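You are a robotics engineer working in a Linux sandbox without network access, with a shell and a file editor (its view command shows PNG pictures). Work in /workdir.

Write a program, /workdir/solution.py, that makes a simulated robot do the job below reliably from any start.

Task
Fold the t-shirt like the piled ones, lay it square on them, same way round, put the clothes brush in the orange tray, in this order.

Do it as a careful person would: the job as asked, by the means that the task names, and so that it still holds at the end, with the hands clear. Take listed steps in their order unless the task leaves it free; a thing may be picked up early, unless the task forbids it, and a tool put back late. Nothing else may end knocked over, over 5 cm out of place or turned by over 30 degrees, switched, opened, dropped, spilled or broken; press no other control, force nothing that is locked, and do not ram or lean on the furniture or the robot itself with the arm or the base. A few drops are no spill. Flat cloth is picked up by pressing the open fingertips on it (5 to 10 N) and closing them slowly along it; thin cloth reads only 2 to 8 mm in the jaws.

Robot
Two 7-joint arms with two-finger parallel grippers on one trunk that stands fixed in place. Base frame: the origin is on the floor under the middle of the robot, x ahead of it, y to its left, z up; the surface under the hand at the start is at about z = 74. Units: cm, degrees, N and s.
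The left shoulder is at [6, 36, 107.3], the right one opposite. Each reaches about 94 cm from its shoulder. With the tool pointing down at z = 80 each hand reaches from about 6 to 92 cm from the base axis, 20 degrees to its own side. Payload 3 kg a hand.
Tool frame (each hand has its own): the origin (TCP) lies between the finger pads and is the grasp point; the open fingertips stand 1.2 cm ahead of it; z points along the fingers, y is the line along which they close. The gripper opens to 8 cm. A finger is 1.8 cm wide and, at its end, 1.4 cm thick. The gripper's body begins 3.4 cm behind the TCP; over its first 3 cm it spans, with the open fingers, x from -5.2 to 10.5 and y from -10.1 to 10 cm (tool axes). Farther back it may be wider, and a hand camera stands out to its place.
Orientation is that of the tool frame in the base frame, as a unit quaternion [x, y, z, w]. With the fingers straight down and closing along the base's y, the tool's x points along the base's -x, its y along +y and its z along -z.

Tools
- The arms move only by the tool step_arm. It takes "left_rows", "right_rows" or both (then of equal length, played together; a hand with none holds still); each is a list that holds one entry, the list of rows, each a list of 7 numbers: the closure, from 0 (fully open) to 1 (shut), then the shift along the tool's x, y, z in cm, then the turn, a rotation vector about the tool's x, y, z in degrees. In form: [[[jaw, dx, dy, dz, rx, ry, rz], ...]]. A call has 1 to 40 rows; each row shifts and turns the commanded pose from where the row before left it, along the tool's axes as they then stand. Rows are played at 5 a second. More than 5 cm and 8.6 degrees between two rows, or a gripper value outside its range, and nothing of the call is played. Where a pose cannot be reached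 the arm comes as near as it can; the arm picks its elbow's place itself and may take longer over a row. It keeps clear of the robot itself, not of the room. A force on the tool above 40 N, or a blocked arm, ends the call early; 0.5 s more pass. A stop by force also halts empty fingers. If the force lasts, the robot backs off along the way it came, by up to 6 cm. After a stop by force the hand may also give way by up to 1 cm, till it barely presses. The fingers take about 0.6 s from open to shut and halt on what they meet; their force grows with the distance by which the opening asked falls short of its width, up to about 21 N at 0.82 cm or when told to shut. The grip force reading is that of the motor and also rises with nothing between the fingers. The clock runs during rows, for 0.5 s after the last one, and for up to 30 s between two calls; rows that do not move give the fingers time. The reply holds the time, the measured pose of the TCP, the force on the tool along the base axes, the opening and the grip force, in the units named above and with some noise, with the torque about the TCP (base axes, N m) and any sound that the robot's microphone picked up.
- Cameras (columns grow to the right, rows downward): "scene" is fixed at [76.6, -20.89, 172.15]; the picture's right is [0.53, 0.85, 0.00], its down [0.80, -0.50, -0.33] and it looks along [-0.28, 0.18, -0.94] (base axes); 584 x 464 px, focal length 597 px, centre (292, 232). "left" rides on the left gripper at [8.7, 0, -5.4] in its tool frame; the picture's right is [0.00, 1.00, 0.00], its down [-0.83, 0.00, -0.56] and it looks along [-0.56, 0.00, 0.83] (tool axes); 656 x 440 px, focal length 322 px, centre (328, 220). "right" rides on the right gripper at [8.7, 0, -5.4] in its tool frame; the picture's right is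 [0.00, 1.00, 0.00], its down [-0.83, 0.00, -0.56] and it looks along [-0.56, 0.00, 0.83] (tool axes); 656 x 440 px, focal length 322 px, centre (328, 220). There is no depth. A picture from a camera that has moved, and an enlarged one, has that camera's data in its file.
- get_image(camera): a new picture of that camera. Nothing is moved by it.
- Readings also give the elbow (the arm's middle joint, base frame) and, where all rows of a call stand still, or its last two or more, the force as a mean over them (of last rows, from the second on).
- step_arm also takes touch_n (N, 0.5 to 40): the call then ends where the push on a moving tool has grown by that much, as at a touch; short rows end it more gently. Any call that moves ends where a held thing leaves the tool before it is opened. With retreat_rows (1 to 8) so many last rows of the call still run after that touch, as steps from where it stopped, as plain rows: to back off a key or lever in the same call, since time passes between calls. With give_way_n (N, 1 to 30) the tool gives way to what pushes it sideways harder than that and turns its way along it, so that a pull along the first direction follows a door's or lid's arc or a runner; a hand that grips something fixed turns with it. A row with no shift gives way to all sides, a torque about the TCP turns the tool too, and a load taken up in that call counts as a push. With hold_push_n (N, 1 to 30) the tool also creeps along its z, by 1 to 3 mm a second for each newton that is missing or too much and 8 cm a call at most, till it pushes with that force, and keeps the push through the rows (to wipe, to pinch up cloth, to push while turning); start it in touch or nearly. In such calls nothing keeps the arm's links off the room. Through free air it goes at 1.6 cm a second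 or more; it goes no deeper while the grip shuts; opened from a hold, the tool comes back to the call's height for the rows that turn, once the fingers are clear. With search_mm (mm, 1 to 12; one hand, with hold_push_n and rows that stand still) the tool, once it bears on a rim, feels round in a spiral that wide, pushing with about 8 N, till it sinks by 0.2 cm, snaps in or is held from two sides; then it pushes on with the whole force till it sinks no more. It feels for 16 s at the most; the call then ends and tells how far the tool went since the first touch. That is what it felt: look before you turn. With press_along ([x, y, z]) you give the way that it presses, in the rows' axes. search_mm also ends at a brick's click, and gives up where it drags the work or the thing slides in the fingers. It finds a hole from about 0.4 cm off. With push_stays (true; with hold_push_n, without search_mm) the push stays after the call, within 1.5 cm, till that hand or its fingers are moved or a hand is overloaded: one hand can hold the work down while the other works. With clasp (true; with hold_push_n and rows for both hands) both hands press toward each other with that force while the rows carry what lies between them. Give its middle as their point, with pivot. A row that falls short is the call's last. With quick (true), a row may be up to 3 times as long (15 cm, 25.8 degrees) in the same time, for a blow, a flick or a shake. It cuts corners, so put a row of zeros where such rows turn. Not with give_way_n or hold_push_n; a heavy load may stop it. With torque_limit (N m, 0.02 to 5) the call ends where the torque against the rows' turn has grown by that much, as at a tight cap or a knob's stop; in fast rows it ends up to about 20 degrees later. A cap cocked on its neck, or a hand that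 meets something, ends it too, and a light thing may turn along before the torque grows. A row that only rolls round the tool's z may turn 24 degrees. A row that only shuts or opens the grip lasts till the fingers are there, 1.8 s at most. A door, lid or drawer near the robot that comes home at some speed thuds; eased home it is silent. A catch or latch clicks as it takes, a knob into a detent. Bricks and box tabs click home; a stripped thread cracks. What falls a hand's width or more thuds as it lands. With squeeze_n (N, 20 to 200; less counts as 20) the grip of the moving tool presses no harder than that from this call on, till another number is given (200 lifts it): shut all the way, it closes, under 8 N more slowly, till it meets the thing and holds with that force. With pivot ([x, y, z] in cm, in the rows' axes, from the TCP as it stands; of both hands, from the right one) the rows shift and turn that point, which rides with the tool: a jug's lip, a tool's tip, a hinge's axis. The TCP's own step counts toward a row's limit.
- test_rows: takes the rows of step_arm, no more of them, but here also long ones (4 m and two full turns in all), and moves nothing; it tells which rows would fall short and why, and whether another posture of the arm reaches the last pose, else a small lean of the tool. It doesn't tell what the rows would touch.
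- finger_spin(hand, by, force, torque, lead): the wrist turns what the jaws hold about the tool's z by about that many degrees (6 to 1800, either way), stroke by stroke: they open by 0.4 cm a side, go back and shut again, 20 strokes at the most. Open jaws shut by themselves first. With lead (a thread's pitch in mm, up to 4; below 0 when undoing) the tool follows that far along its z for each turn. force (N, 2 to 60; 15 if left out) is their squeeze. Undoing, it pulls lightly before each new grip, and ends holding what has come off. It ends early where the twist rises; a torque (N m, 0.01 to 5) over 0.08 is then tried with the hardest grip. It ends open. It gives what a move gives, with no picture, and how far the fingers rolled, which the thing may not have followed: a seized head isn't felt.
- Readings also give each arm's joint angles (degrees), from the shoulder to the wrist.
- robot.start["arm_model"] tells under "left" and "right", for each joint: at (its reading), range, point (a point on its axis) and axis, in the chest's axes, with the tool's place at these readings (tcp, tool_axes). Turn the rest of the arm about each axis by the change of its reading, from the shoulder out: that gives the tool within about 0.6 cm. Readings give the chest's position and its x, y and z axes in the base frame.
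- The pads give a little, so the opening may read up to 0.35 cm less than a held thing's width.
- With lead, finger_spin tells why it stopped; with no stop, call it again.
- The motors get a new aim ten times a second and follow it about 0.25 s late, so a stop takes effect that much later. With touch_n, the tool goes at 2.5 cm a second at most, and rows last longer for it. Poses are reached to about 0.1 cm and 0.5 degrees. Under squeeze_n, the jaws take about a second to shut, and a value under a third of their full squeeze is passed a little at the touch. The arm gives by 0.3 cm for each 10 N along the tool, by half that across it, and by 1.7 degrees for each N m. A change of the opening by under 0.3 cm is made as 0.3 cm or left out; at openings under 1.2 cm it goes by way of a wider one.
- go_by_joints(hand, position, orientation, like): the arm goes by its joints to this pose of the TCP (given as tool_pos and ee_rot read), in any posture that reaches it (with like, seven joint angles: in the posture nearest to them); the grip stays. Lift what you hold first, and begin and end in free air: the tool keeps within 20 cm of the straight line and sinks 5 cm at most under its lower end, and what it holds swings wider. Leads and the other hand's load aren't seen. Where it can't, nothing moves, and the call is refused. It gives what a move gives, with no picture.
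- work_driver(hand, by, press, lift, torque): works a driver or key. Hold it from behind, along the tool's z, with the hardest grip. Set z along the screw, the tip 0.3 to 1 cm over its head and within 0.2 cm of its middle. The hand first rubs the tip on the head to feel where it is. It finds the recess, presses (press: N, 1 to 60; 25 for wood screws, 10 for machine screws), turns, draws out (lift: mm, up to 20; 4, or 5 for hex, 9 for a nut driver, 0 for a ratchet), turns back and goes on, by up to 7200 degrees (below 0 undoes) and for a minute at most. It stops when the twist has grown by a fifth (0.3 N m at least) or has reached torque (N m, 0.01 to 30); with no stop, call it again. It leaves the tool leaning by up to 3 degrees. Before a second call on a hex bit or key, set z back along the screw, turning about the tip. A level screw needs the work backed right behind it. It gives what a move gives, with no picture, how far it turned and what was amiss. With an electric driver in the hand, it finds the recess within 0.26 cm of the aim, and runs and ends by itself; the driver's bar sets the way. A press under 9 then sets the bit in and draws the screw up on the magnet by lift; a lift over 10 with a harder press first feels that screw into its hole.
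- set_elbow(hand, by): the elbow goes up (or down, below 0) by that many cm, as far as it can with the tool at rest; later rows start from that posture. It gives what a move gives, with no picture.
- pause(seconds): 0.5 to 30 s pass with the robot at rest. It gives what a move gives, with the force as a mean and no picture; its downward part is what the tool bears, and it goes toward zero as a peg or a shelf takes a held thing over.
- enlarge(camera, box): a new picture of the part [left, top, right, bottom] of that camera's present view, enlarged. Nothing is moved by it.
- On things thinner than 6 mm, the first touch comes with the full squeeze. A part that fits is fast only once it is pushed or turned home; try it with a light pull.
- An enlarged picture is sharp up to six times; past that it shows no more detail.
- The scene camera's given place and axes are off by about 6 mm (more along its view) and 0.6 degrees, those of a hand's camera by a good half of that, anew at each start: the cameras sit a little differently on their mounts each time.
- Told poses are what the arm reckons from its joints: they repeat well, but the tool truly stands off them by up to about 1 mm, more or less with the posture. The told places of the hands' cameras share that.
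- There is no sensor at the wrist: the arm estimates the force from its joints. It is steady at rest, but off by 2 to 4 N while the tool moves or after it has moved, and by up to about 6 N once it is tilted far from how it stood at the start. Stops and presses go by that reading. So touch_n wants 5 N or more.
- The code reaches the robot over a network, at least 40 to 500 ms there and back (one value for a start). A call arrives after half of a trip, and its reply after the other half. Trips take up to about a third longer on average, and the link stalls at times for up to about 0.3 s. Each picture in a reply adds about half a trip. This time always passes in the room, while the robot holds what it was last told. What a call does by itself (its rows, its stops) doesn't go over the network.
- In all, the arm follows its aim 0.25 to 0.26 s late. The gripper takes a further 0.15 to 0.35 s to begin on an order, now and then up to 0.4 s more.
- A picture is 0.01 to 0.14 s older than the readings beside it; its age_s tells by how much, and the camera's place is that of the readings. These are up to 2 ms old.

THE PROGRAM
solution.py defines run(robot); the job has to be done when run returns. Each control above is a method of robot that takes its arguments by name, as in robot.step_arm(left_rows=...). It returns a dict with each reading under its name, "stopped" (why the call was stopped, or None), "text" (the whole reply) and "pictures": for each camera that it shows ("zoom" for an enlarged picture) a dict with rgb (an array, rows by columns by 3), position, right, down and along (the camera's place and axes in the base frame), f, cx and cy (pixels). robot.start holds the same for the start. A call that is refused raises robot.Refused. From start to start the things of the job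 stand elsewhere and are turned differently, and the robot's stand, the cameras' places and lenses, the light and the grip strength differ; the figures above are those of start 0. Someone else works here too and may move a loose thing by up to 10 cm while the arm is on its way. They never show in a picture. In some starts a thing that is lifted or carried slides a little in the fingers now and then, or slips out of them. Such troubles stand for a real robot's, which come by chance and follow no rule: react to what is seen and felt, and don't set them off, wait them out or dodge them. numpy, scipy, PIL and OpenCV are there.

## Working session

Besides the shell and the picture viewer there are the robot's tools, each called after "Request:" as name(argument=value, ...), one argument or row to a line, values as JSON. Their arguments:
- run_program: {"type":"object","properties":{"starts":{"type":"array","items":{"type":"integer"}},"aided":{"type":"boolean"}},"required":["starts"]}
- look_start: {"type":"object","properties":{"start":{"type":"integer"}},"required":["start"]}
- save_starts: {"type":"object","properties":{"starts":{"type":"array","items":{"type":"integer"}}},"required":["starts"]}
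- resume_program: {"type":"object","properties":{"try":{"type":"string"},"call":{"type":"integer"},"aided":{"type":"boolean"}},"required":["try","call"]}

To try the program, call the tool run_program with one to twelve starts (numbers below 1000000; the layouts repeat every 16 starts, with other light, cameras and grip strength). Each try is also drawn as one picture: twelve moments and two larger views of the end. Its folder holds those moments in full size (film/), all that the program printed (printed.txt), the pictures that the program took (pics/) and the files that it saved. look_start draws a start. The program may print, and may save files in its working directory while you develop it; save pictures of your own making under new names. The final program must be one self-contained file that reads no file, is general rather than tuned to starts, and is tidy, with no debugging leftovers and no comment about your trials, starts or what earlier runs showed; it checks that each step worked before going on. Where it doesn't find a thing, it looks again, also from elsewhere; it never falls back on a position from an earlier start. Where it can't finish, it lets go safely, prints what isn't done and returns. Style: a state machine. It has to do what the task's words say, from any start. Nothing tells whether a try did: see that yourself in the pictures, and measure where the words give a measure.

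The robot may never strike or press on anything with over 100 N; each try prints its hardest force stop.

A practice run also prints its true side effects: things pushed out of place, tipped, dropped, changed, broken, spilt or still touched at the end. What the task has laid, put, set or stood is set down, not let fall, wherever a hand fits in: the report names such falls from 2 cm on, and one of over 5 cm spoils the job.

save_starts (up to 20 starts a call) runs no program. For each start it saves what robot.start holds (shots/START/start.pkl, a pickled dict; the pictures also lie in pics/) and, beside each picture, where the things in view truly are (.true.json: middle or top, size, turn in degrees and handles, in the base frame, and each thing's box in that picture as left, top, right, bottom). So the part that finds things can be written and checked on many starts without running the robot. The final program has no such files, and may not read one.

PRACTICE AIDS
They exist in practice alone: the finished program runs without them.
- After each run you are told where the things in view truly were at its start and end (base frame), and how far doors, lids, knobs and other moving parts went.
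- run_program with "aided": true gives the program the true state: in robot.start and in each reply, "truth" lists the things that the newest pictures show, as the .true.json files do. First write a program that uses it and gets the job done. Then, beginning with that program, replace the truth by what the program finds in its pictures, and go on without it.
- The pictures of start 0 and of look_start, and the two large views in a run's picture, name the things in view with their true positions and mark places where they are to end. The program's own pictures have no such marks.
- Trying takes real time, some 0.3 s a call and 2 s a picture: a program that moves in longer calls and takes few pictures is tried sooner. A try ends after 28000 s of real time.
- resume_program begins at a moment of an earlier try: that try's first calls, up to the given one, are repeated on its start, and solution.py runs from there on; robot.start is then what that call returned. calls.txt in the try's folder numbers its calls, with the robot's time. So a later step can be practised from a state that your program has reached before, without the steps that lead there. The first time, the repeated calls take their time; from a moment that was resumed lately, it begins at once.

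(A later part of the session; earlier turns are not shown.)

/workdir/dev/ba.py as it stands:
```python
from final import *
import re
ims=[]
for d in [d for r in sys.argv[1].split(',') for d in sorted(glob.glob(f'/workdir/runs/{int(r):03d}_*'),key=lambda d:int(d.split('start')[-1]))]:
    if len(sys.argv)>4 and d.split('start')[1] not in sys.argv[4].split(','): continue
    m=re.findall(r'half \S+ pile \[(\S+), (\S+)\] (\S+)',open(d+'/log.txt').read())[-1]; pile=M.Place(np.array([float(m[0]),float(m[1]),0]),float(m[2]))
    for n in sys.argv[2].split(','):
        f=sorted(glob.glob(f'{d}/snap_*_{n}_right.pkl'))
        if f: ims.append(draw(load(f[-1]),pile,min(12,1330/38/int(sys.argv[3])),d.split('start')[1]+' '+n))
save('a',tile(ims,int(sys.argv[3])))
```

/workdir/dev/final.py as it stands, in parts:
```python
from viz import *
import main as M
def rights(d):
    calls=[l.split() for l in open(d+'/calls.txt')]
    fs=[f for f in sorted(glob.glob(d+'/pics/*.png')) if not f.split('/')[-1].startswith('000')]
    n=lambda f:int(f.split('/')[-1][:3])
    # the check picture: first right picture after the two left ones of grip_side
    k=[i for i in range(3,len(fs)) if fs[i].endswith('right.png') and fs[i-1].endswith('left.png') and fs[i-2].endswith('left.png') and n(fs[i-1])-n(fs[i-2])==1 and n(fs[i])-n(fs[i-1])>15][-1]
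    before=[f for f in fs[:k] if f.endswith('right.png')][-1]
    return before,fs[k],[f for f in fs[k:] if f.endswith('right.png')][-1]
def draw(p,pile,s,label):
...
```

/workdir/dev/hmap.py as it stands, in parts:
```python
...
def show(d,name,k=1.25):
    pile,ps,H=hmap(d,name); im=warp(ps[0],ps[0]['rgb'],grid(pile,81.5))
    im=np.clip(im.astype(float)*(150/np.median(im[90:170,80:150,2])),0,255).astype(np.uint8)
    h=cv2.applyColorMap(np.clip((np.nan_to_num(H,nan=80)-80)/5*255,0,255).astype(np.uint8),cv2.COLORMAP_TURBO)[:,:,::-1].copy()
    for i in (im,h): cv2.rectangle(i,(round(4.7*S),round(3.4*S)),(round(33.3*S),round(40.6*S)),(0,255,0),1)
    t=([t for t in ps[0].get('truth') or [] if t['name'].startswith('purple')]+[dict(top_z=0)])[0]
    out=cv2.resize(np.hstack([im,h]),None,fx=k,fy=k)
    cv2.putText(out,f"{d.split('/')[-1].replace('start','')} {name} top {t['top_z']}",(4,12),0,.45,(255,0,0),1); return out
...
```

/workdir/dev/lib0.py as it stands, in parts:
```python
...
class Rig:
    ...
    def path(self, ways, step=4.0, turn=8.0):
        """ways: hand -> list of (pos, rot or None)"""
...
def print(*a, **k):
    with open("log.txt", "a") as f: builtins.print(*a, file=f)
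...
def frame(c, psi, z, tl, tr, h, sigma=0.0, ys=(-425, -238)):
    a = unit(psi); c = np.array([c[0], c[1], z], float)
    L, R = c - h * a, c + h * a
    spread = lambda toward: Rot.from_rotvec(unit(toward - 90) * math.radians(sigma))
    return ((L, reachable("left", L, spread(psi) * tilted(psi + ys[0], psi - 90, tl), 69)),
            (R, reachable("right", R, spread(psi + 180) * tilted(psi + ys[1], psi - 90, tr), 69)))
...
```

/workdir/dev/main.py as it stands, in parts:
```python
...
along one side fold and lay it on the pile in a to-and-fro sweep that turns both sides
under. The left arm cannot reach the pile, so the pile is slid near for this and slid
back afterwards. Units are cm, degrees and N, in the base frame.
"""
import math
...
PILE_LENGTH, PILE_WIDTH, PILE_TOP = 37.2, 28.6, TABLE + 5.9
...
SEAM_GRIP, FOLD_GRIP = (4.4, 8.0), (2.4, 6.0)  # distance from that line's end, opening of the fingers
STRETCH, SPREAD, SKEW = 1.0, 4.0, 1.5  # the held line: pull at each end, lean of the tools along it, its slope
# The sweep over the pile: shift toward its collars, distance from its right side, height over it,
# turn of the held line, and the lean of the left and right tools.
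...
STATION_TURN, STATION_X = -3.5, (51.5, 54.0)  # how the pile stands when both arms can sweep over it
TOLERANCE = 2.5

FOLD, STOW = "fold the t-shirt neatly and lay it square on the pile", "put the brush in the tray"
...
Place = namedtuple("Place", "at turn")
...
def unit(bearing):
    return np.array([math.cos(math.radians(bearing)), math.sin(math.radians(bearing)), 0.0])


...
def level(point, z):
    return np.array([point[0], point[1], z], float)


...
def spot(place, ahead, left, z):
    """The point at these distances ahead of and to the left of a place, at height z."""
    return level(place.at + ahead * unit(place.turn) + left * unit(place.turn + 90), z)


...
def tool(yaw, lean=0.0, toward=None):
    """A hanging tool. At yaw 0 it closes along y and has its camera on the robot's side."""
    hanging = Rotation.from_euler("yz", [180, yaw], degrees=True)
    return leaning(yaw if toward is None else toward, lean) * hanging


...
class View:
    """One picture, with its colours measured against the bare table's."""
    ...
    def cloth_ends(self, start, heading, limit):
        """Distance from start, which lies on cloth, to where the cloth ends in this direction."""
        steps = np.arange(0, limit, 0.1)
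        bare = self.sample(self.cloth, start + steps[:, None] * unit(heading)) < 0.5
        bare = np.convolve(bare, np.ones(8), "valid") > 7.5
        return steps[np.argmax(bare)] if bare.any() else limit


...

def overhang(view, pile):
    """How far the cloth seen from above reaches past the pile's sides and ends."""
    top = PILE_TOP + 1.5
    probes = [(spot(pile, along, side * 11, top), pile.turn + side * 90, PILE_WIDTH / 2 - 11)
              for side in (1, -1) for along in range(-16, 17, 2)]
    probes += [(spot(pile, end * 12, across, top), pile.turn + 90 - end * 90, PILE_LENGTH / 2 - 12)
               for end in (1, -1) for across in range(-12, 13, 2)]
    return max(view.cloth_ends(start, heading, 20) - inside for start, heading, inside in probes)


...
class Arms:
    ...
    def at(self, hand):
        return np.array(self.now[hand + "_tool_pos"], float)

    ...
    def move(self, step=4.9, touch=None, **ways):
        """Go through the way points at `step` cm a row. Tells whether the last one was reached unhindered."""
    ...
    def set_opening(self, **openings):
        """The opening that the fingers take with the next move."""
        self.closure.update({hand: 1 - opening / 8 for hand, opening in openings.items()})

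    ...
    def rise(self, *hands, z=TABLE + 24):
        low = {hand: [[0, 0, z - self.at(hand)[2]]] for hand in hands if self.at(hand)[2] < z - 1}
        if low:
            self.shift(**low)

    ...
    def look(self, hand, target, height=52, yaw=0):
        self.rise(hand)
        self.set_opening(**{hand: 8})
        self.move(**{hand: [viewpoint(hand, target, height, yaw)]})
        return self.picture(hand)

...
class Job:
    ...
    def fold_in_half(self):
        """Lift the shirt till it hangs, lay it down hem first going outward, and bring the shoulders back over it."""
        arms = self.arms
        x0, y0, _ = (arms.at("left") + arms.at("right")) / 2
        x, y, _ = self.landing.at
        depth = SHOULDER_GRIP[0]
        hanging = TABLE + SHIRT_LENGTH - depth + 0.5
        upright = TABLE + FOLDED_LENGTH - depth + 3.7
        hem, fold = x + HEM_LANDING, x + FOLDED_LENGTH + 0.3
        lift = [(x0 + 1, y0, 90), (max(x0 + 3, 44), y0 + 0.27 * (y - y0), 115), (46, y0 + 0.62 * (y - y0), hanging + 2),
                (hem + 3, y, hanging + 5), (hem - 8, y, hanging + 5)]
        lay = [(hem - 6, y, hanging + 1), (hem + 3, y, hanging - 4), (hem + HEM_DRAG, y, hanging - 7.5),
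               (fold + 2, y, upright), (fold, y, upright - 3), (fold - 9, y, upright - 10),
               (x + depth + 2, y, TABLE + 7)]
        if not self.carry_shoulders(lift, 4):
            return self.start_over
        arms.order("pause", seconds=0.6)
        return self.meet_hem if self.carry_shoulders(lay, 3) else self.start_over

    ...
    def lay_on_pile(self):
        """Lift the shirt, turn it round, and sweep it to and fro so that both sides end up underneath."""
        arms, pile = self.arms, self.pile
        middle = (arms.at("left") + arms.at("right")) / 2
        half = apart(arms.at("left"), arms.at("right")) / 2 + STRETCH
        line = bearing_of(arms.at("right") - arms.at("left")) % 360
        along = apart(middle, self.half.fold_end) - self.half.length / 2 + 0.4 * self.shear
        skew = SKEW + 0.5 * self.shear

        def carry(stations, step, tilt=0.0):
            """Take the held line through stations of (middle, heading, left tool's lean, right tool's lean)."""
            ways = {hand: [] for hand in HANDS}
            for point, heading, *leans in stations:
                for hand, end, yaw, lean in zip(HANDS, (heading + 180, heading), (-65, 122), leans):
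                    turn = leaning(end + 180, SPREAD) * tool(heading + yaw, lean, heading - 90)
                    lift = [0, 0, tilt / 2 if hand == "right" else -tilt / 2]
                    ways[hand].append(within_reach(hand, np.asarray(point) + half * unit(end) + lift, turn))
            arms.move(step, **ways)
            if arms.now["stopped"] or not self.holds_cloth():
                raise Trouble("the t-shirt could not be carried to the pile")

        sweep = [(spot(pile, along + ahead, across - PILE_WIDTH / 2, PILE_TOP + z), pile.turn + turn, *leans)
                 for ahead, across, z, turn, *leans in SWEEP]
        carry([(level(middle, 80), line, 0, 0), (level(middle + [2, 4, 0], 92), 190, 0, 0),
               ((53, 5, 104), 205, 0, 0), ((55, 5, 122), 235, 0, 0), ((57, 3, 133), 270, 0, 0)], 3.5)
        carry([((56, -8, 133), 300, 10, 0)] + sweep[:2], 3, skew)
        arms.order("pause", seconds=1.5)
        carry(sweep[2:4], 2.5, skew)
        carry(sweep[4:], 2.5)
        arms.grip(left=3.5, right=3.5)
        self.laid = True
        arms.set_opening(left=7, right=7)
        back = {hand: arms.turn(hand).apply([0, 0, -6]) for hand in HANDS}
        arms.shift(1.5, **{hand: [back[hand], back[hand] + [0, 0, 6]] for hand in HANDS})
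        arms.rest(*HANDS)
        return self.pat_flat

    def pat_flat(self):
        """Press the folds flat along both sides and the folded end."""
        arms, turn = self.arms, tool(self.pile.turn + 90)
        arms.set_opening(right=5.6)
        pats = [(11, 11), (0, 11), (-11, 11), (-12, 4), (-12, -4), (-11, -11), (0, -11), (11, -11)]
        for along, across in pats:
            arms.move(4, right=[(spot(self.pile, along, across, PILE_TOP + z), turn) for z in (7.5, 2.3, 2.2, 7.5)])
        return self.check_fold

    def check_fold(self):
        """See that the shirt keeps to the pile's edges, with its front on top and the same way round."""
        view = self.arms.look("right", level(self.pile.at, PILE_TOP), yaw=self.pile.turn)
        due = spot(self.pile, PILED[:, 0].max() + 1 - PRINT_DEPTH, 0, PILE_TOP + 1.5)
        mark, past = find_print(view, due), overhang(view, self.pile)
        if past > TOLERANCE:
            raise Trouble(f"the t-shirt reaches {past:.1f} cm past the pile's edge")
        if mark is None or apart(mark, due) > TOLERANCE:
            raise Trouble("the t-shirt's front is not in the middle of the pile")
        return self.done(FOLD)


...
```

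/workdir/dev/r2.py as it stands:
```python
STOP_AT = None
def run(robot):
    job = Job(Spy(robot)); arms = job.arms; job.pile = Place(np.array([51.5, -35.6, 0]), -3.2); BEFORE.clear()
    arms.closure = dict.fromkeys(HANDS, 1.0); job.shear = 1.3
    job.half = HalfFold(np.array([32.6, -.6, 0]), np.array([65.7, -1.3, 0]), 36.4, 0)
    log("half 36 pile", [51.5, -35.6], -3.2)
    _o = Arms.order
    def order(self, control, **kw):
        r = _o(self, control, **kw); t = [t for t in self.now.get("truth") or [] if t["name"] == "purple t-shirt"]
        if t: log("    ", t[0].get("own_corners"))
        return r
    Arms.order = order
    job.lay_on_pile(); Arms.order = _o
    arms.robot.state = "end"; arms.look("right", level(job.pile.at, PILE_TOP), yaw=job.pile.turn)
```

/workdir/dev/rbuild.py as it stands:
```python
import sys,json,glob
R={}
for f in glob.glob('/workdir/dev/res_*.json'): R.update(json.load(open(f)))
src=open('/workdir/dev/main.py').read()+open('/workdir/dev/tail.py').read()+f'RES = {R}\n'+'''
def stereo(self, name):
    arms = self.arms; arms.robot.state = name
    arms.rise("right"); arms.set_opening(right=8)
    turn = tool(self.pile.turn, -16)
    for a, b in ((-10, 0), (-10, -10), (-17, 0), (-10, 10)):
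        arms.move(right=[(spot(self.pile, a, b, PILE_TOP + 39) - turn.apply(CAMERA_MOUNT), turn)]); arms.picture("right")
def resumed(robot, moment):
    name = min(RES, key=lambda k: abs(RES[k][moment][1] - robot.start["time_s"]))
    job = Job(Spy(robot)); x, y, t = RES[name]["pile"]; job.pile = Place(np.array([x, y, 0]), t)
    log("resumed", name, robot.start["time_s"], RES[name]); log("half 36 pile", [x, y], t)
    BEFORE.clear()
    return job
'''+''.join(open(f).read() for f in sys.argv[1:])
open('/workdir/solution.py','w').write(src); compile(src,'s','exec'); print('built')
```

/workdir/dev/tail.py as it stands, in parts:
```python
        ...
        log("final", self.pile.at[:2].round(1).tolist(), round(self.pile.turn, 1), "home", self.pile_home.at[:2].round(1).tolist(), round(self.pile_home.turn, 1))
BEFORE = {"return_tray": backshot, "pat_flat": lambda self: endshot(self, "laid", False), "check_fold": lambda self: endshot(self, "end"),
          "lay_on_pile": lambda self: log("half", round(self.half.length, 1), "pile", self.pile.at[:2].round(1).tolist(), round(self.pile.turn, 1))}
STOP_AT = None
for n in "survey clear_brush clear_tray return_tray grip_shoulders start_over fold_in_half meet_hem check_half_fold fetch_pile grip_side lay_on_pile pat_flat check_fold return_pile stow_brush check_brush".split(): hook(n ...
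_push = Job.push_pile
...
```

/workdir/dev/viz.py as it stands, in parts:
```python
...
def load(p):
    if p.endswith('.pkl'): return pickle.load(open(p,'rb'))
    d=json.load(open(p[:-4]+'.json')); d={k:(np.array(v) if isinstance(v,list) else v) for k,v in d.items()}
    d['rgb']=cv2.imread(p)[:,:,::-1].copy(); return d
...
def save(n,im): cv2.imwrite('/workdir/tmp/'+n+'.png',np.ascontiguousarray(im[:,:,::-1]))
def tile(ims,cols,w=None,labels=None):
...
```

```bash
cd /workdir/dev; cut -d' ' -f2- ../runs/085_start219/log.txt | sed 's/ j=[^ ]*//g' | sed -n 3,12p; python3 ba.py 84,85 end 4
```

```text
1 step 185.5 l:[56.9,16.5,132.6] F=-1.4 w=0.45 r:[57.1,-10.3,132.7] F=0.3 w=0.46
     [[59.8, -7.6, 122.4], [59.4, -4.0, 93.9], [52.6, 0.1, 86.1], [61.5, -3.0, 114.2]]
2 step 190.3 l:[38.7,-33.7,121.2] F=-1.8 w=0.45 r:[65.1,-36.1,123.2] F=-1.1 w=0.45
     [[62.9, -33.9, 111.7], [58.0, -34.8, 84.3], [52.9, -34.8, 80.0], [60.7, -32.9, 104.1]]
3 paus 192.6 l:[38.8,-33.7,121.1] F=-1.8 w=0.45 r:[65.2,-36.2,123.2] F=-1.2 w=0.45
     [[63.0, -33.7, 111.7], [58.0, -33.1, 84.4], [52.9, -34.7, 80.0], [60.8, -32.3, 104.1]]
4 step 195.2 l:[38.0,-47.1,104.6] F=0.0 w=0.45 r:[64.6,-48.5,106.7] F=0.0 w=0.45
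     [[62.3, -47.1, 94.7], [57.8, -34.3, 80.0], [52.9, -34.7, 80.0], [59.7, -45.7, 86.9]]
5 step 199.0 l:[36.8,-23.2,83.5] F=-0.9 w=0.45 r:[63.6,-26.0,83.3] F=0.0 w=0.45
     [[60.4, -36.9, 80.0], [57.7, -34.3, 80.0], [52.9, -34.6, 80.0], [56.8, -39.8, 81.1]]
```

View /workdir/tmp/a.png

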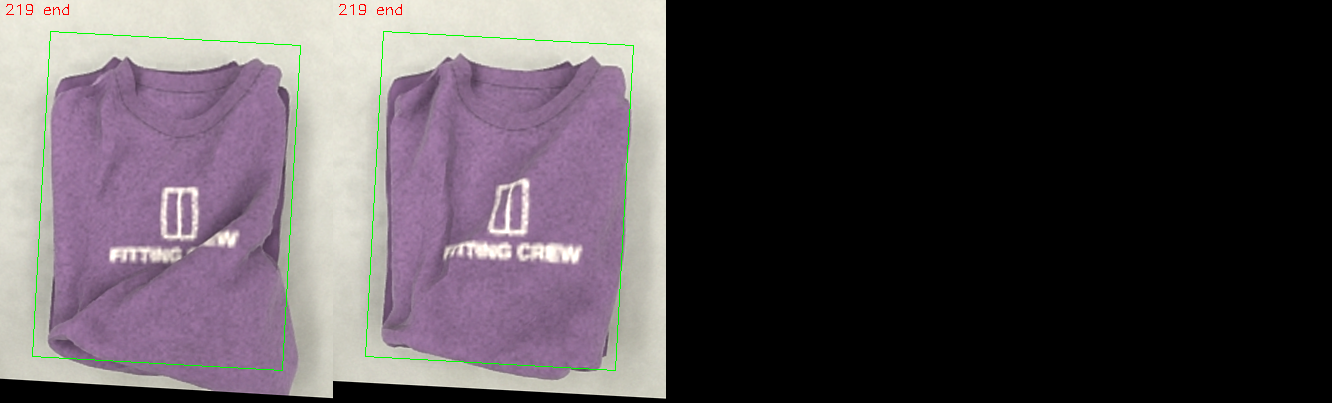

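```bash
cd /workdir/dev; cp main.py main_v13.py; python3 - <<'E'
s=open('main.py').read()
def rep(a,b):
    global s
    assert s.count(a)==1,a
    s=s.replace(a,b)
rep('''STRETCH, SPREAD, SKEW = 1.0, 4.0, 1.5  # the held line: pull at each end, lean of the tools along it, its slope
''','''SPREAD, SKEW = 4.0, 1.5  # the held line: lean of the tools along it, and its slope
PULLS = (0.4, 0.7, 1.0)  # at each end of that line, rising as the pile takes over the shirt's weight
''')
rep('''arms.at("right")) / 2 + STRETCH''','''arms.at("right")) / 2''')
rep('''def carry(stations, step, tilt=0.0):''','''def carry(stations, step, pull, tilt=0.0):''')
rep('''np.asarray(point) + half * unit(end) + lift''','''np.asarray(point) + (half + pull) * unit(end) + lift''')
rep('''270, 0, 0)], 3.5)''','''270, 0, 0)], 3.5, PULLS[0])''')
rep('''sweep[:2], 3, skew)''','''sweep[:2], 3, PULLS[0], skew)''')
rep('''carry(sweep[2:4], 2.5, skew)''','''carry(sweep[2:4], 2.5, PULLS[1], skew)''')
rep('''carry(sweep[4:], 2.5)''','''carry(sweep[4:], 2.5, PULLS[2])''')
open('main.py','w').write(s)
E
python3 rbuild.py r2.py
```

```text
built
```

Request:
resume_program(
  try="082_start219",
  call=83,
  aided=true,
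)

```text
start 219: the program ran to its end; ended at 214 s after 12 calls; force stops 0; side effects: crew tray was pushed out of place; crew pile was pushed out of place; picture: runs/086_start219/film.png
truly, at the start (base frame, cm): purple t-shirt middle [46.8, -24.4, 75.1], its own corners (two of the hem, then the upper outer ends) [[45.0, -10.6, 77.4], [76.7, -20.1, 74.2], [37.6, 6.1, 74.1], [47.4, -57.8, 74.1]], the middle of its top edge [25.2, -30.2, 74.2], 53% lying open; clothes brush middle [38.0, 24.7, 75.8], turned 9.0 degrees; crew tray top [62.0, 20.0, 74.4], turned -90.0 degrees; orange tray middle [62.0, 20.0, 75.7], turned -90.0 degrees
truly, at the end (base frame, cm): purple t-shirt middle [45.0, -37.5, 81.6], its own corners (two of the hem, then the upper outer ends) [[37.5, -34.7, 80.0], [44.6, -33.2, 80.0], [52.4, -35.4, 80.0], [55.8, -40.6, 80.7]], the middle of its top edge [67.1, -38.0, 80.0], 29% lying open; crew tray top [72.9, 20.0, 74.4], turned -90.0 degrees; orange tray middle [72.9, 20.0, 75.7], turned -90.0 degrees
```

```bash
cd /workdir/dev; cut -d' ' -f2- ../runs/086_start219/log.txt | sed 's/ j=[^ ]*//g' | sed -n 3,12p; python3 ba.py 84,85,86 end 4
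```

```text
1 step 185.6 l:[56.9,16.6,132.6] F=-1.1 w=0.45 r:[57.0,-10.3,132.7] F=0.4 w=0.46
     [[59.3, -7.6, 122.4], [59.1, -4.1, 93.8], [52.5, 0.2, 86.2], [61.0, -3.0, 114.2]]
2 step 190.6 l:[38.7,-33.6,120.9] F=-2.2 w=0.45 r:[65.3,-36.2,123.1] F=0.1 w=0.45
     [[59.9, -34.8, 101.5], [54.6, -37.1, 80.9], [52.8, -35.0, 80.0], [60.5, -33.6, 104.1]]
3 paus 192.9 l:[38.7,-33.6,120.9] F=-1.9 w=0.45 r:[65.3,-36.2,123.2] F=-0.8 w=0.45
     [[39.9, -28.8, 91.3], [44.6, -33.4, 80.0], [52.4, -35.5, 80.0], [60.7, -33.2, 103.8]]
4 step 195.5 l:[37.6,-47.0,104.7] F=-0.2 w=0.45 r:[65.0,-48.6,106.7] F=0.7 w=0.46
     [[38.2, -35.9, 81.1], [44.7, -33.3, 80.0], [52.4, -35.5, 80.1], [59.3, -47.5, 87.0]]
5 step 199.3 l:[36.2,-23.3,83.5] F=-1.2 w=0.46 r:[64.4,-26.0,83.3] F=1.2 w=0.51
     [[37.5, -34.8, 80.0], [44.6, -33.3, 80.0], [52.4, -35.4, 80.0], [55.9, -40.7, 80.7]]
```

View /workdir/tmp/a.png

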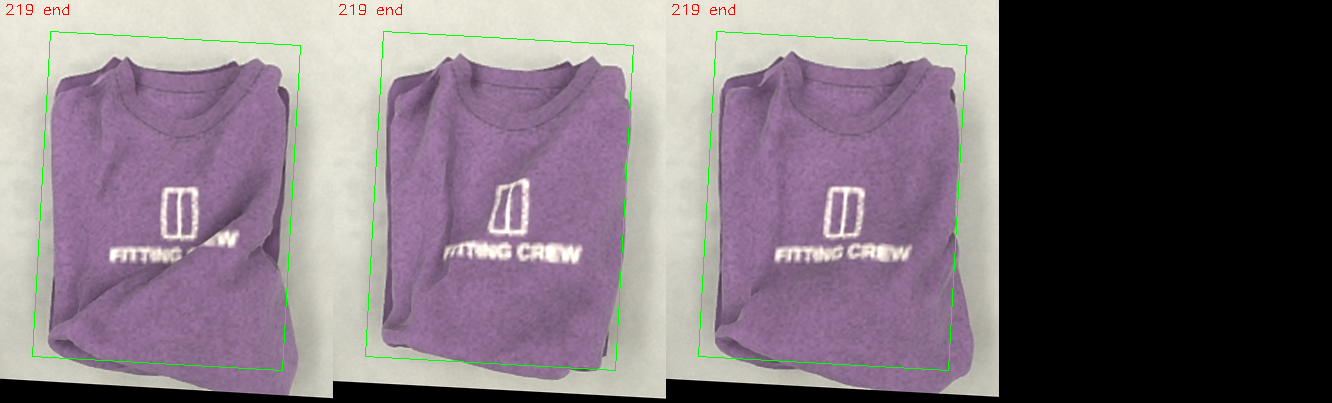

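```bash
cd /workdir/dev; cp main_v13.py main.py; python3 - <<'E'
import glob,json,os,numpy as np
R=[]
for d in sorted(glob.glob('/workdir/runs/0[5-8]*')):
    if os.path.exists(d+'/feat.json'):
        F=json.load(open(d+'/feat.json'))
        if 'hemB' in F: R.append((d[14:].replace('start',''),F))
print(len(R))
ks=['hemB','hemR','hemL','Rx','Mx','drift','L','seamR','seamL','slvB','foM','px']
print(' '*8,*[k.rjust(5) for k in ks])
for n,F in sorted(R,key=lambda r:r[1]['hemB'])[:12]: print(n.ljust(8),*[f"{F[k]:5.1f}" for k in ks])
A=np.array([[F[k] for k in ks] for n,F in R]); print('mean    ',*[f'{x:5.1f}' for x in A.mean(0)]); print('sd      ',*[f'{x:5.1f}' for x in A.std(0)])
B=A[A[:,0]>0]; print('corr    ',*[f'{np.corrcoef(B[:,0],B[:,i])[0,1]:5.2f}' for i in range(len(ks))])
print(np.sort(A[:,3]-A[:,1]).round(1))
E
```

```text
89
          hemB  hemR  hemL    Rx    Mx drift     L seamR seamL  slvB   foM    px
082_219   -8.4   5.4   5.7   7.7   8.9   2.4  36.4   3.3   4.4   3.4  20.5   4.0
068_1     -5.2   7.1   6.7   8.5  10.4   1.6  37.0   5.7   3.8   1.8  21.1   1.1
069_3      1.2   5.2   5.4   8.0   9.2   2.5  36.2   3.2   4.1  -2.4  21.3  -0.8
068_10     1.3   6.7   6.0   7.6   9.4   1.7  36.0   3.5   3.9  -1.4  21.1  -0.8
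072_8      2.1   6.1   7.7   8.0   9.9   1.5  36.7   4.4   3.6   1.7  18.7   1.2
070_15     2.2   5.9   6.4   8.0   9.4   2.2  35.8   3.6   4.2   0.0  19.4   1.3
082_225    2.3   5.6   6.5   7.9  10.1   1.2  36.6   5.3   3.3   2.9  18.3   1.1
057_14     2.4   5.5   7.7   7.5   9.3   1.8  36.8   3.5   3.8  -0.7  21.4  -1.2
069_12     3.5   5.1   6.0   7.8   9.1   2.4  36.3   3.7   2.9   0.1  19.4   0.2
069_14     4.1   7.0   4.6   8.0   9.0   2.7  36.5   2.9   4.3  -1.5  20.5  -0.8
068_3      4.2   7.0   6.1   7.5   9.3   1.7  37.2   3.6   3.6  -2.7  21.4   0.3
070_3      4.2   4.8   7.4   8.2   9.1   2.8  36.2   3.6   3.8  -1.6  20.9  -0.2
mean       7.2   6.0   6.1   7.9   9.5   2.0  36.4   3.9   3.7   1.5  19.2   0.8
sd         3.6   0.9   1.2   0.2   0.4   0.4   0.4   0.7   0.5   1.9   1.1   0.8
corr      1.00 -0.17 -0.31  0.30  0.11  0.08 -0.31  0.06 -0.15  0.52 -0.58  0.39
[-1.   0.   0.1  0.1  0.3  0.3  0.4  0.5  0.5  0.5  0.6  0.6  0.6  0.7
  0.9  0.9  0.9  0.9  1.   1.2  1.3  1.4  1.4  1.4  1.4  1.5  1.5  1.6
  1.7  1.7  1.7  1.8  1.8  1.8  1.8  1.8  1.8  1.9  1.9  1.9  1.9  1.9
  1.9  1.9  2.   2.   2.   2.   2.   2.   2.   2.1  2.1  2.1  2.2  2.2
  2.3  2.3  2.3  2.3  2.3  2.4  2.4  2.5  2.5  2.6  2.6  2.6  2.7  2.7
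  2.8  2.8  2.8  2.8  2.8  2.8  2.9  2.9  3.   3.1  3.1  3.2  3.2  3.3
  3.4  3.6  3.6  3.7  4.3]
```

```bash
cd /workdir/dev; python3 - <<'E'
from hmap import *
ds=[f'/workdir/runs/082_start{s}' for s in (226,225,211,214,223,231)]
save('a',tile([show(d,n,.95) for d in ds for n in ('s0','s1','s2')],3))
E
```

```text
(no output)
```

View /workdir/tmp/a.png

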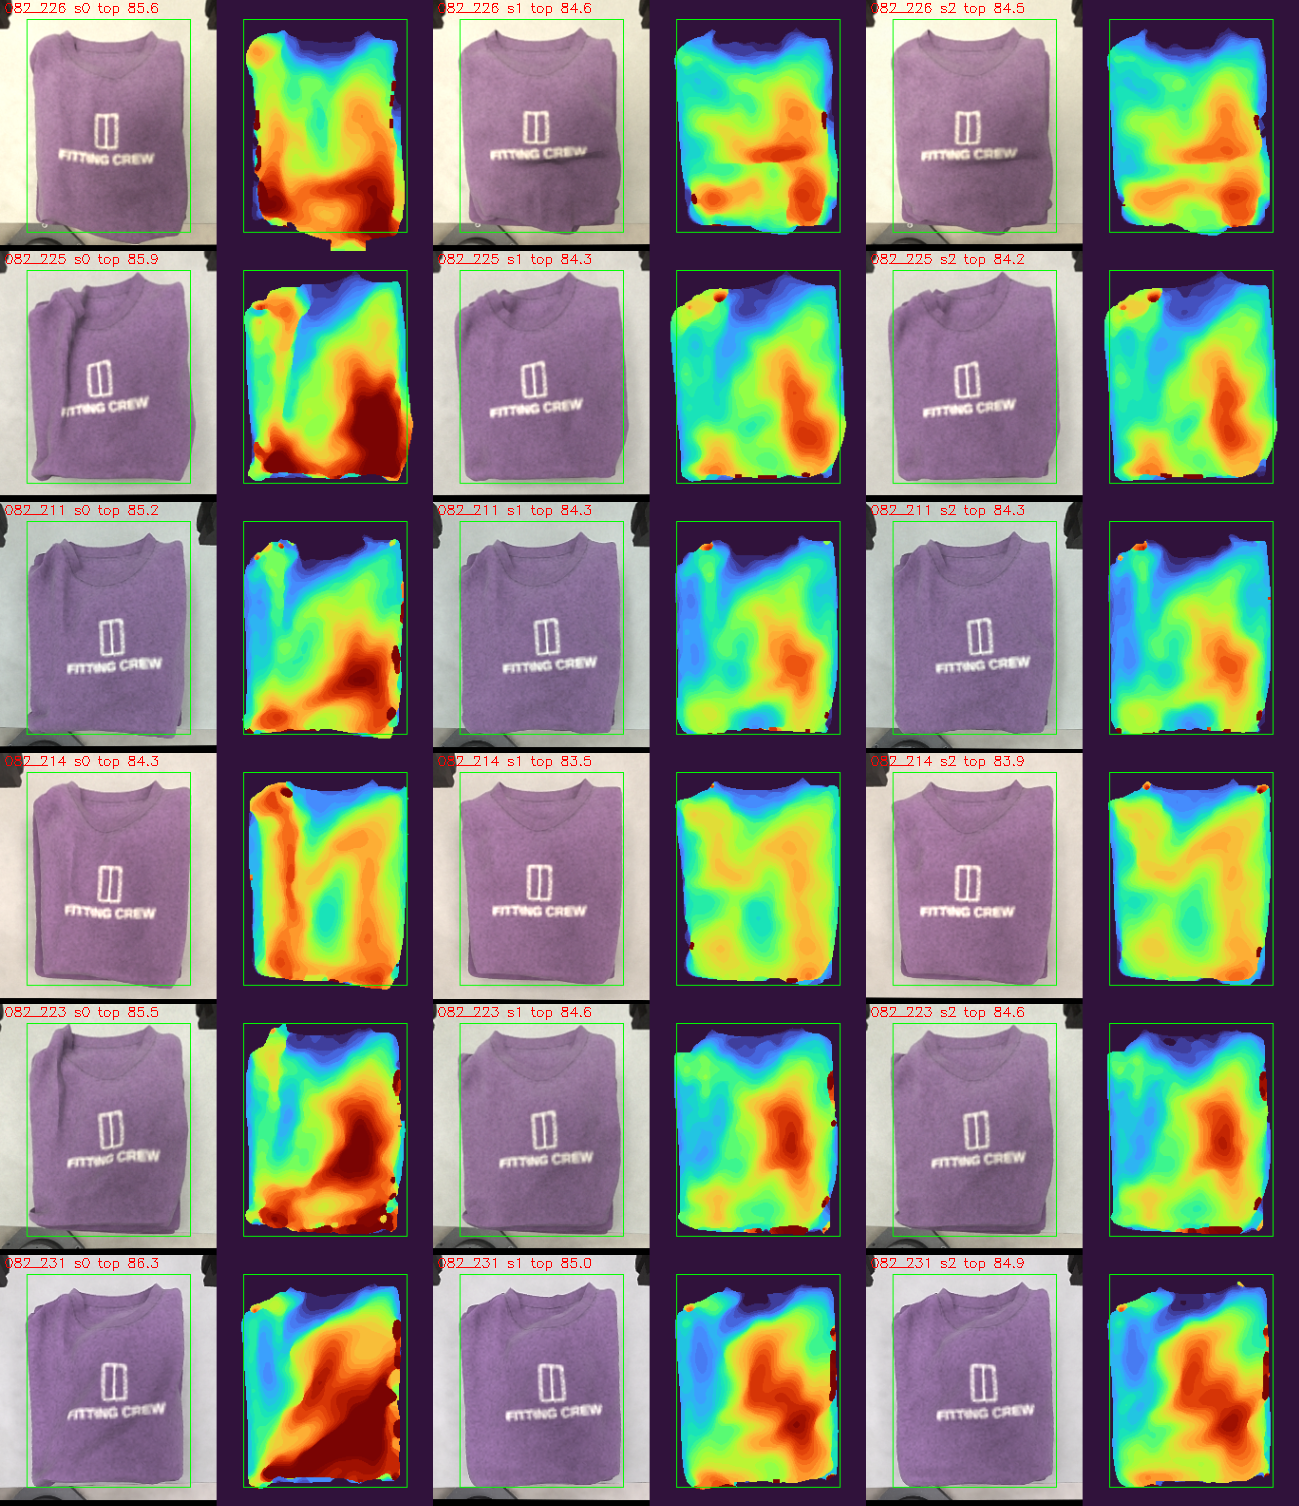

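```bash
cd /workdir/dev; cat > r1.py <<'E'
def pat(self, pats, z=2.3, smear=0.0, opening=5.6):
    arms, turn = self.arms, tool(self.pile.turn + 90)
    arms.set_opening(right=opening)
    for along, across in pats:
        arms.move(4, right=[(spot(self.pile, along, across + s * smear, PILE_TOP + h), turn) for s, h in ((-.5, 7.5), (-.5, z + .1), (0, z), (.5, z), (.5, z), (.5, 7.5))])
def rub(self, pats, z):
    arms, turn = self.arms, tool(self.pile.turn + 90)
    arms.set_opening(right=3)
    for along, across in pats:
        arms.move(4, right=[(spot(self.pile, along + a, across + b, PILE_TOP + h), turn) for a, b, h in [(0, 0, 7.5), (0, 0, z)] + [(.7, 0, z), (0, .7, z), (-.7, 0, z), (0, -.7, z)] * 2 + [(0, 0, z), (0, 0, 7.5)]])
def run(robot):
    job = resumed(robot, "laid")
    pat(job, [(11, -11), (0, -11), (-11, -11), (-12, -4), (-12, 4)])
    pat(job, [(-11, 11), (0, 11), (11, 11)], smear=1.7)
    stereo(job, "s0")
    pat(job, [(11, -11), (0, -11), (-11, -11)], smear=-1.7)
    stereo(job, "s1")
    rub(job, [(0, -4), (-5, -6), (-10, -8)], 2.2)
    stereo(job, "s2")
E
python3 rbuild.py r1.py
```

```text
built
```

Request:
resume_program(
  try="079_start224",
  call=93,
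  aided=true,
)

```text
start 224: the program ran to its end; ended at 279 s after 41 calls; force stops 0; side effects: crew pile was pushed out of place; picture: runs/087_start224/film.png
truly, at the start (base frame, cm): purple t-shirt middle [63.6, -33.6, 75.1], its own corners (two of the hem, then the upper outer ends) [[61.9, -19.8, 77.4], [93.6, -29.3, 74.2], [54.4, -3.1, 74.1], [64.2, -67.0, 74.1]], the middle of its top edge [42.0, -39.3, 74.2], 53% lying open; clothes brush middle [58.6, 3.2, 75.8], turned 172.0 degrees; crew tray top [77.0, 10.0, 74.4], turned -90.0 degrees; orange tray middle [77.0, 10.0, 75.7], turned -90.0 degrees
truly, at the end (base frame, cm): purple t-shirt middle [52.7, -36.7, 81.1], its own corners (two of the hem, then the upper outer ends) [[63.3, -33.3, 80.3], [63.1, -37.1, 80.0], [56.5, -35.8, 80.0], [60.9, -38.6, 80.3]], the middle of its top edge [71.3, -36.3, 80.0], 29% lying open; clothes brush middle [80.6, 28.4, 75.8], turned 91.0 degrees; crew tray top [80.1, 10.0, 74.4], turned -90.0 degrees; folded purple t-shirt middle [54.8, -35.2, 78.9], turned -90.0 degrees; folded purple t-shirt middle [53.9, -35.8, 76.9], turned -89.0 degrees; folded purple t-shirt middle [53.3, -36.4, 75.0], turned -91.0 degrees
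```

```bash
cd /workdir/dev; python3 hmap.py 87 s0,s1,s2 3
```

```text
(no output)
```

View /workdir/tmp/a.png

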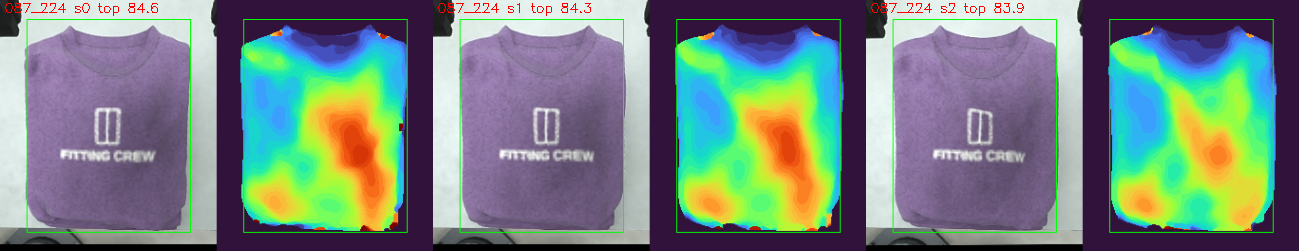

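```bash
cd /workdir/dev; python3 - <<'E'
s=open('r1.py').read()
s=s[:s.index('def rub')]+'''
def rub(self, pats, z, r=.7, n=2, opening=3):
    arms, turn = self.arms, tool(self.pile.turn + 90)
    arms.set_opening(right=opening)
    for along, across in pats:
        arms.move(4, right=[(spot(self.pile, along + a, across + b, PILE_TOP + h), turn) for a, b, h in [(0, 0, 7.5), (0, 0, z)] + [(r, 0, z), (0, r, z), (-r, 0, z), (0, -r, z)] * n + [(0, 0, z)]])
        arms.move(4, right=[(spot(self.pile, along, across, PILE_TOP + 7.5), turn)])
def run(robot):
    job = resumed(robot, "laid")
    G = [(6, -7), (-2, -3), (-2, -8), (-11, -9), (-11, -4), (-12, 3), (-12, 8)]
    rub(job, G, 2.2)
    stereo(job, "s0")
    rub(job, G, 1.9, 1.0, 2)
    stereo(job, "s1")
    pat(job, [(11, -11), (0, -11), (-11, -11)], smear=-1)
    pat(job, [(-11, 11), (0, 11), (11, 11)], smear=1.5)
    stereo(job, "s2")
'''
open('r1.py','w').write(s)
E
python3 rbuild.py r1.py
```

```text
built
```

Request:
resume_program(
  try="079_start224",
  call=93,
  aided=true,
)

```text
start 224: the program ran to its end; ended at 319 s after 61 calls; force stops 0; side effects: crew pile was pushed out of place; picture: runs/088_start224/film.png
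truly, at the start (base frame, cm): purple t-shirt middle [63.6, -33.6, 75.1], its own corners (two of the hem, then the upper outer ends) [[61.9, -19.8, 77.4], [93.6, -29.3, 74.2], [54.4, -3.1, 74.1], [64.2, -67.0, 74.1]], the middle of its top edge [42.0, -39.3, 74.2], 53% lying open; clothes brush middle [58.6, 3.2, 75.8], turned 172.0 degrees; crew tray top [77.0, 10.0, 74.4], turned -90.0 degrees; orange tray middle [77.0, 10.0, 75.7], turned -90.0 degrees
truly, at the end (base frame, cm): purple t-shirt middle [53.1, -37.0, 81.0], its own corners (two of the hem, then the upper outer ends) [[63.6, -33.2, 80.3], [62.7, -37.7, 80.0], [56.5, -36.5, 80.0], [60.7, -38.6, 80.2]], the middle of its top edge [71.8, -36.3, 80.0], 30% lying open; clothes brush middle [80.6, 28.4, 75.8], turned 91.0 degrees; crew tray top [80.1, 10.0, 74.4], turned -90.0 degrees; folded purple t-shirt middle [55.1, -34.9, 78.9], turned -90.0 degrees; folded purple t-shirt middle [54.0, -35.6, 76.9], turned -89.0 degrees; folded purple t-shirt middle [53.3, -36.3, 75.0], turned -91.0 degrees
```

```bash
cd /workdir/dev; python3 hmap.py 88 s0,s1,s2 3; grep -ao 'r:\[[^]]*,8[12]\.[0-9]\] F=[^ ]*' ../runs/088_start224/log.txt | sed 's/.*,//' | tr '\n' ' '; grep -a STOP ../runs/088_start224/log.txt
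```

```text
82.1] F=2.7 82.3] F=7.4 82.2] F=4.5 82.3] F=5.7 82.2] F=3.3 82.2] F=0.7 82.2] F=1.6 81.9] F=6.0 82.2] F=11.0 82.0] F=6.1 82.1] F=9.0 82.0] F=4.2 82.0] F=0.8 81.9] F=3.9 
```

View /workdir/tmp/a.png

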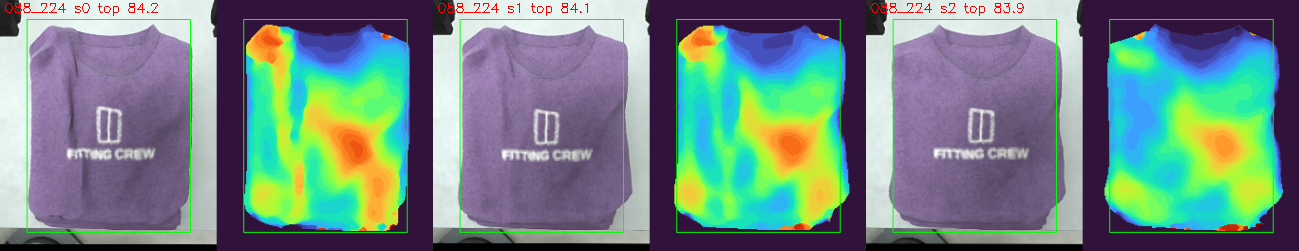

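```bash
cd /workdir/dev; cp main_v13.py main.py; python3 - <<'E'
s=open('main.py').read()
def rep(a,b):
    global s
    assert s.count(a)==1,a
    s=s.replace(a,b)
rep('''under. The left arm cannot reach the pile, so the pile is slid near for this and slid
back afterwards. Units are cm, degrees and N, in the base frame.
''','''under, and one hand smooths it out. The left arm cannot reach the pile, so the pile is slid
near for this and slid back afterwards. Units are cm, degrees and N, in the base frame.
''')
rep('''TOLERANCE = 2.5
''','''
# Smoothing. Spots are given as (distance toward the collar, distance to the left) from the pile's middle.
THICK_SPOTS = [(0, -4), (-5, -6), (-10, -8)]
RIM_SPOTS = [(11, -11), (0, -11), (-11, -11), (-12, -4), (-12, 4), (-11, 11), (0, 11), (11, 11)]
# Both sides and the folded end: the way outward, the span in which the edge should lie, the stroke per cm outside it.
EDGES = [(90, (14.2, 14.8), 1.7), (-90, (13.7, 14.5), 1.7), (180, (0, 18.7), 1.0)]
TOLERANCE = 2.5
''')
rep('''def overhang(view, pile):''','''def squaring_stroke(view, pile, along, across):
    """The stroke over this spot of the laid shirt that takes the edges near it to those of the pile."""
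    offset = 0.85 * (spot(pile, along, across, 0) - pile.at)
    middle, stroke = level(pile.at + offset, PILE_TOP + 1.5), np.zeros(3)
    for outward, span, gain in EDGES:
        heading = pile.turn + outward
        inside = offset @ unit(heading)
        if inside > 9:
            ends = [view.cloth_ends(middle + k * unit(heading + 90), heading, 14) for k in range(-4, 5)]
            edge = inside + np.percentile(ends, 75)
            stroke += np.clip(gain * (np.clip(edge, *span) - edge), -2, 2) * unit(heading)
    return stroke


def overhang(view, pile):''')
rep('''        return self.pat_flat
''','''        return self.rub_flat
''')
a=s.index('    def pat_flat(self):'); b=s.index('    def check_fold(self):')
s=s[:a]+'''    # -- smoothing it

    def look_at_laid_shirt(self):
        return self.arms.look("right", level(self.pile.at, PILE_TOP), yaw=self.pile.turn)

    def rub(self, along, across, offsets):
        """Press the fingertips on the laid shirt and take them through these offsets from a spot."""
        points = [spot(self.pile, along, across, PILE_TOP + 2.3) + offset for offset in offsets]
        way = [points[0] + [0, 0, 5.2], *points, points[-1], points[-1] + [0, 0, 5.2]]
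        if not self.arms.move(4, right=[(point, tool(self.pile.turn + 90)) for point in way]):
            self.arms.rise("right", z=PILE_TOP + 7.5)

    def rub_flat(self):
        """Settle the sleeve that lies under the shirt's right half with small circles."""
        self.arms.set_opening(right=3)
        circles = [0.7 * unit(bearing) for bearing in range(0, 720, 90)]
        for along, across in THICK_SPOTS:
            self.rub(along, across, [np.zeros(3), *circles, np.zeros(3)])
        return self.smooth_out

    def smooth_out(self):
        """Press the folds flat all round, stroking each edge to the pile's. Go once more over those still off."""
        view, again = self.look_at_laid_shirt(), self.visits["smooth_out"] > 1
        strokes = [squaring_stroke(view, self.pile, along, across) for along, across in RIM_SPOTS]
        self.arms.set_opening(right=5.6)
        for (along, across), stroke in zip(RIM_SPOTS, strokes):
            if not again or np.linalg.norm(stroke) > 0.8:
                self.rub(along, across, [share * stroke for share in (-0.5, 0, 0.5)])
        return self.check_fold if again else self.smooth_out

'''+s[b:]
rep('''        view = self.arms.look("right", level(self.pile.at, PILE_TOP), yaw=self.pile.turn)
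        due =''','''        view = self.look_at_laid_shirt()
        due =''')
open('main.py','w').write(s)
t=open('tail.py').read().replace('pat_flat check_fold','rub_flat smooth_out check_fold').replace('"pat_flat": lambda','"rub_flat": lambda'); open('tail.py','w').write(t)
f=open('final.py').read()
f=f.replace("    return before,fs[k],","    if 'def smooth_out' in open(d+'/solution.py').read(): k+=int(os.environ.get('K',2))\n    return before,fs[k],").replace('import main as M','import main as M, os'); open('final.py','w').write(f)
E
awk 'length>120' main.py; python3 -m pyflakes main.py 2>/dev/null; cp main.py main_v14.py; cp main.py ../solution.py; python3 - <<'E'
from viz import *
import main as M
p=load(glob.glob('/workdir/runs/082_start226/snap_*look0_right.pkl')[0]); v=M.View(p); pile=M.Place(np.array([53.5,-35,0]),-.1)
print([M.squaring_stroke(v,pile,*s)[:2].round(1).tolist() for s in M.RIM_SPOTS])
E
```

```text
[[-0.0, -0.6], [-0.0, -0.8], [1.5, -0.3], [2.0, -0.0], [1.0, -0.0], [0.0, 2.0], [0.0, 2.0], [0.0, 1.3]]
```

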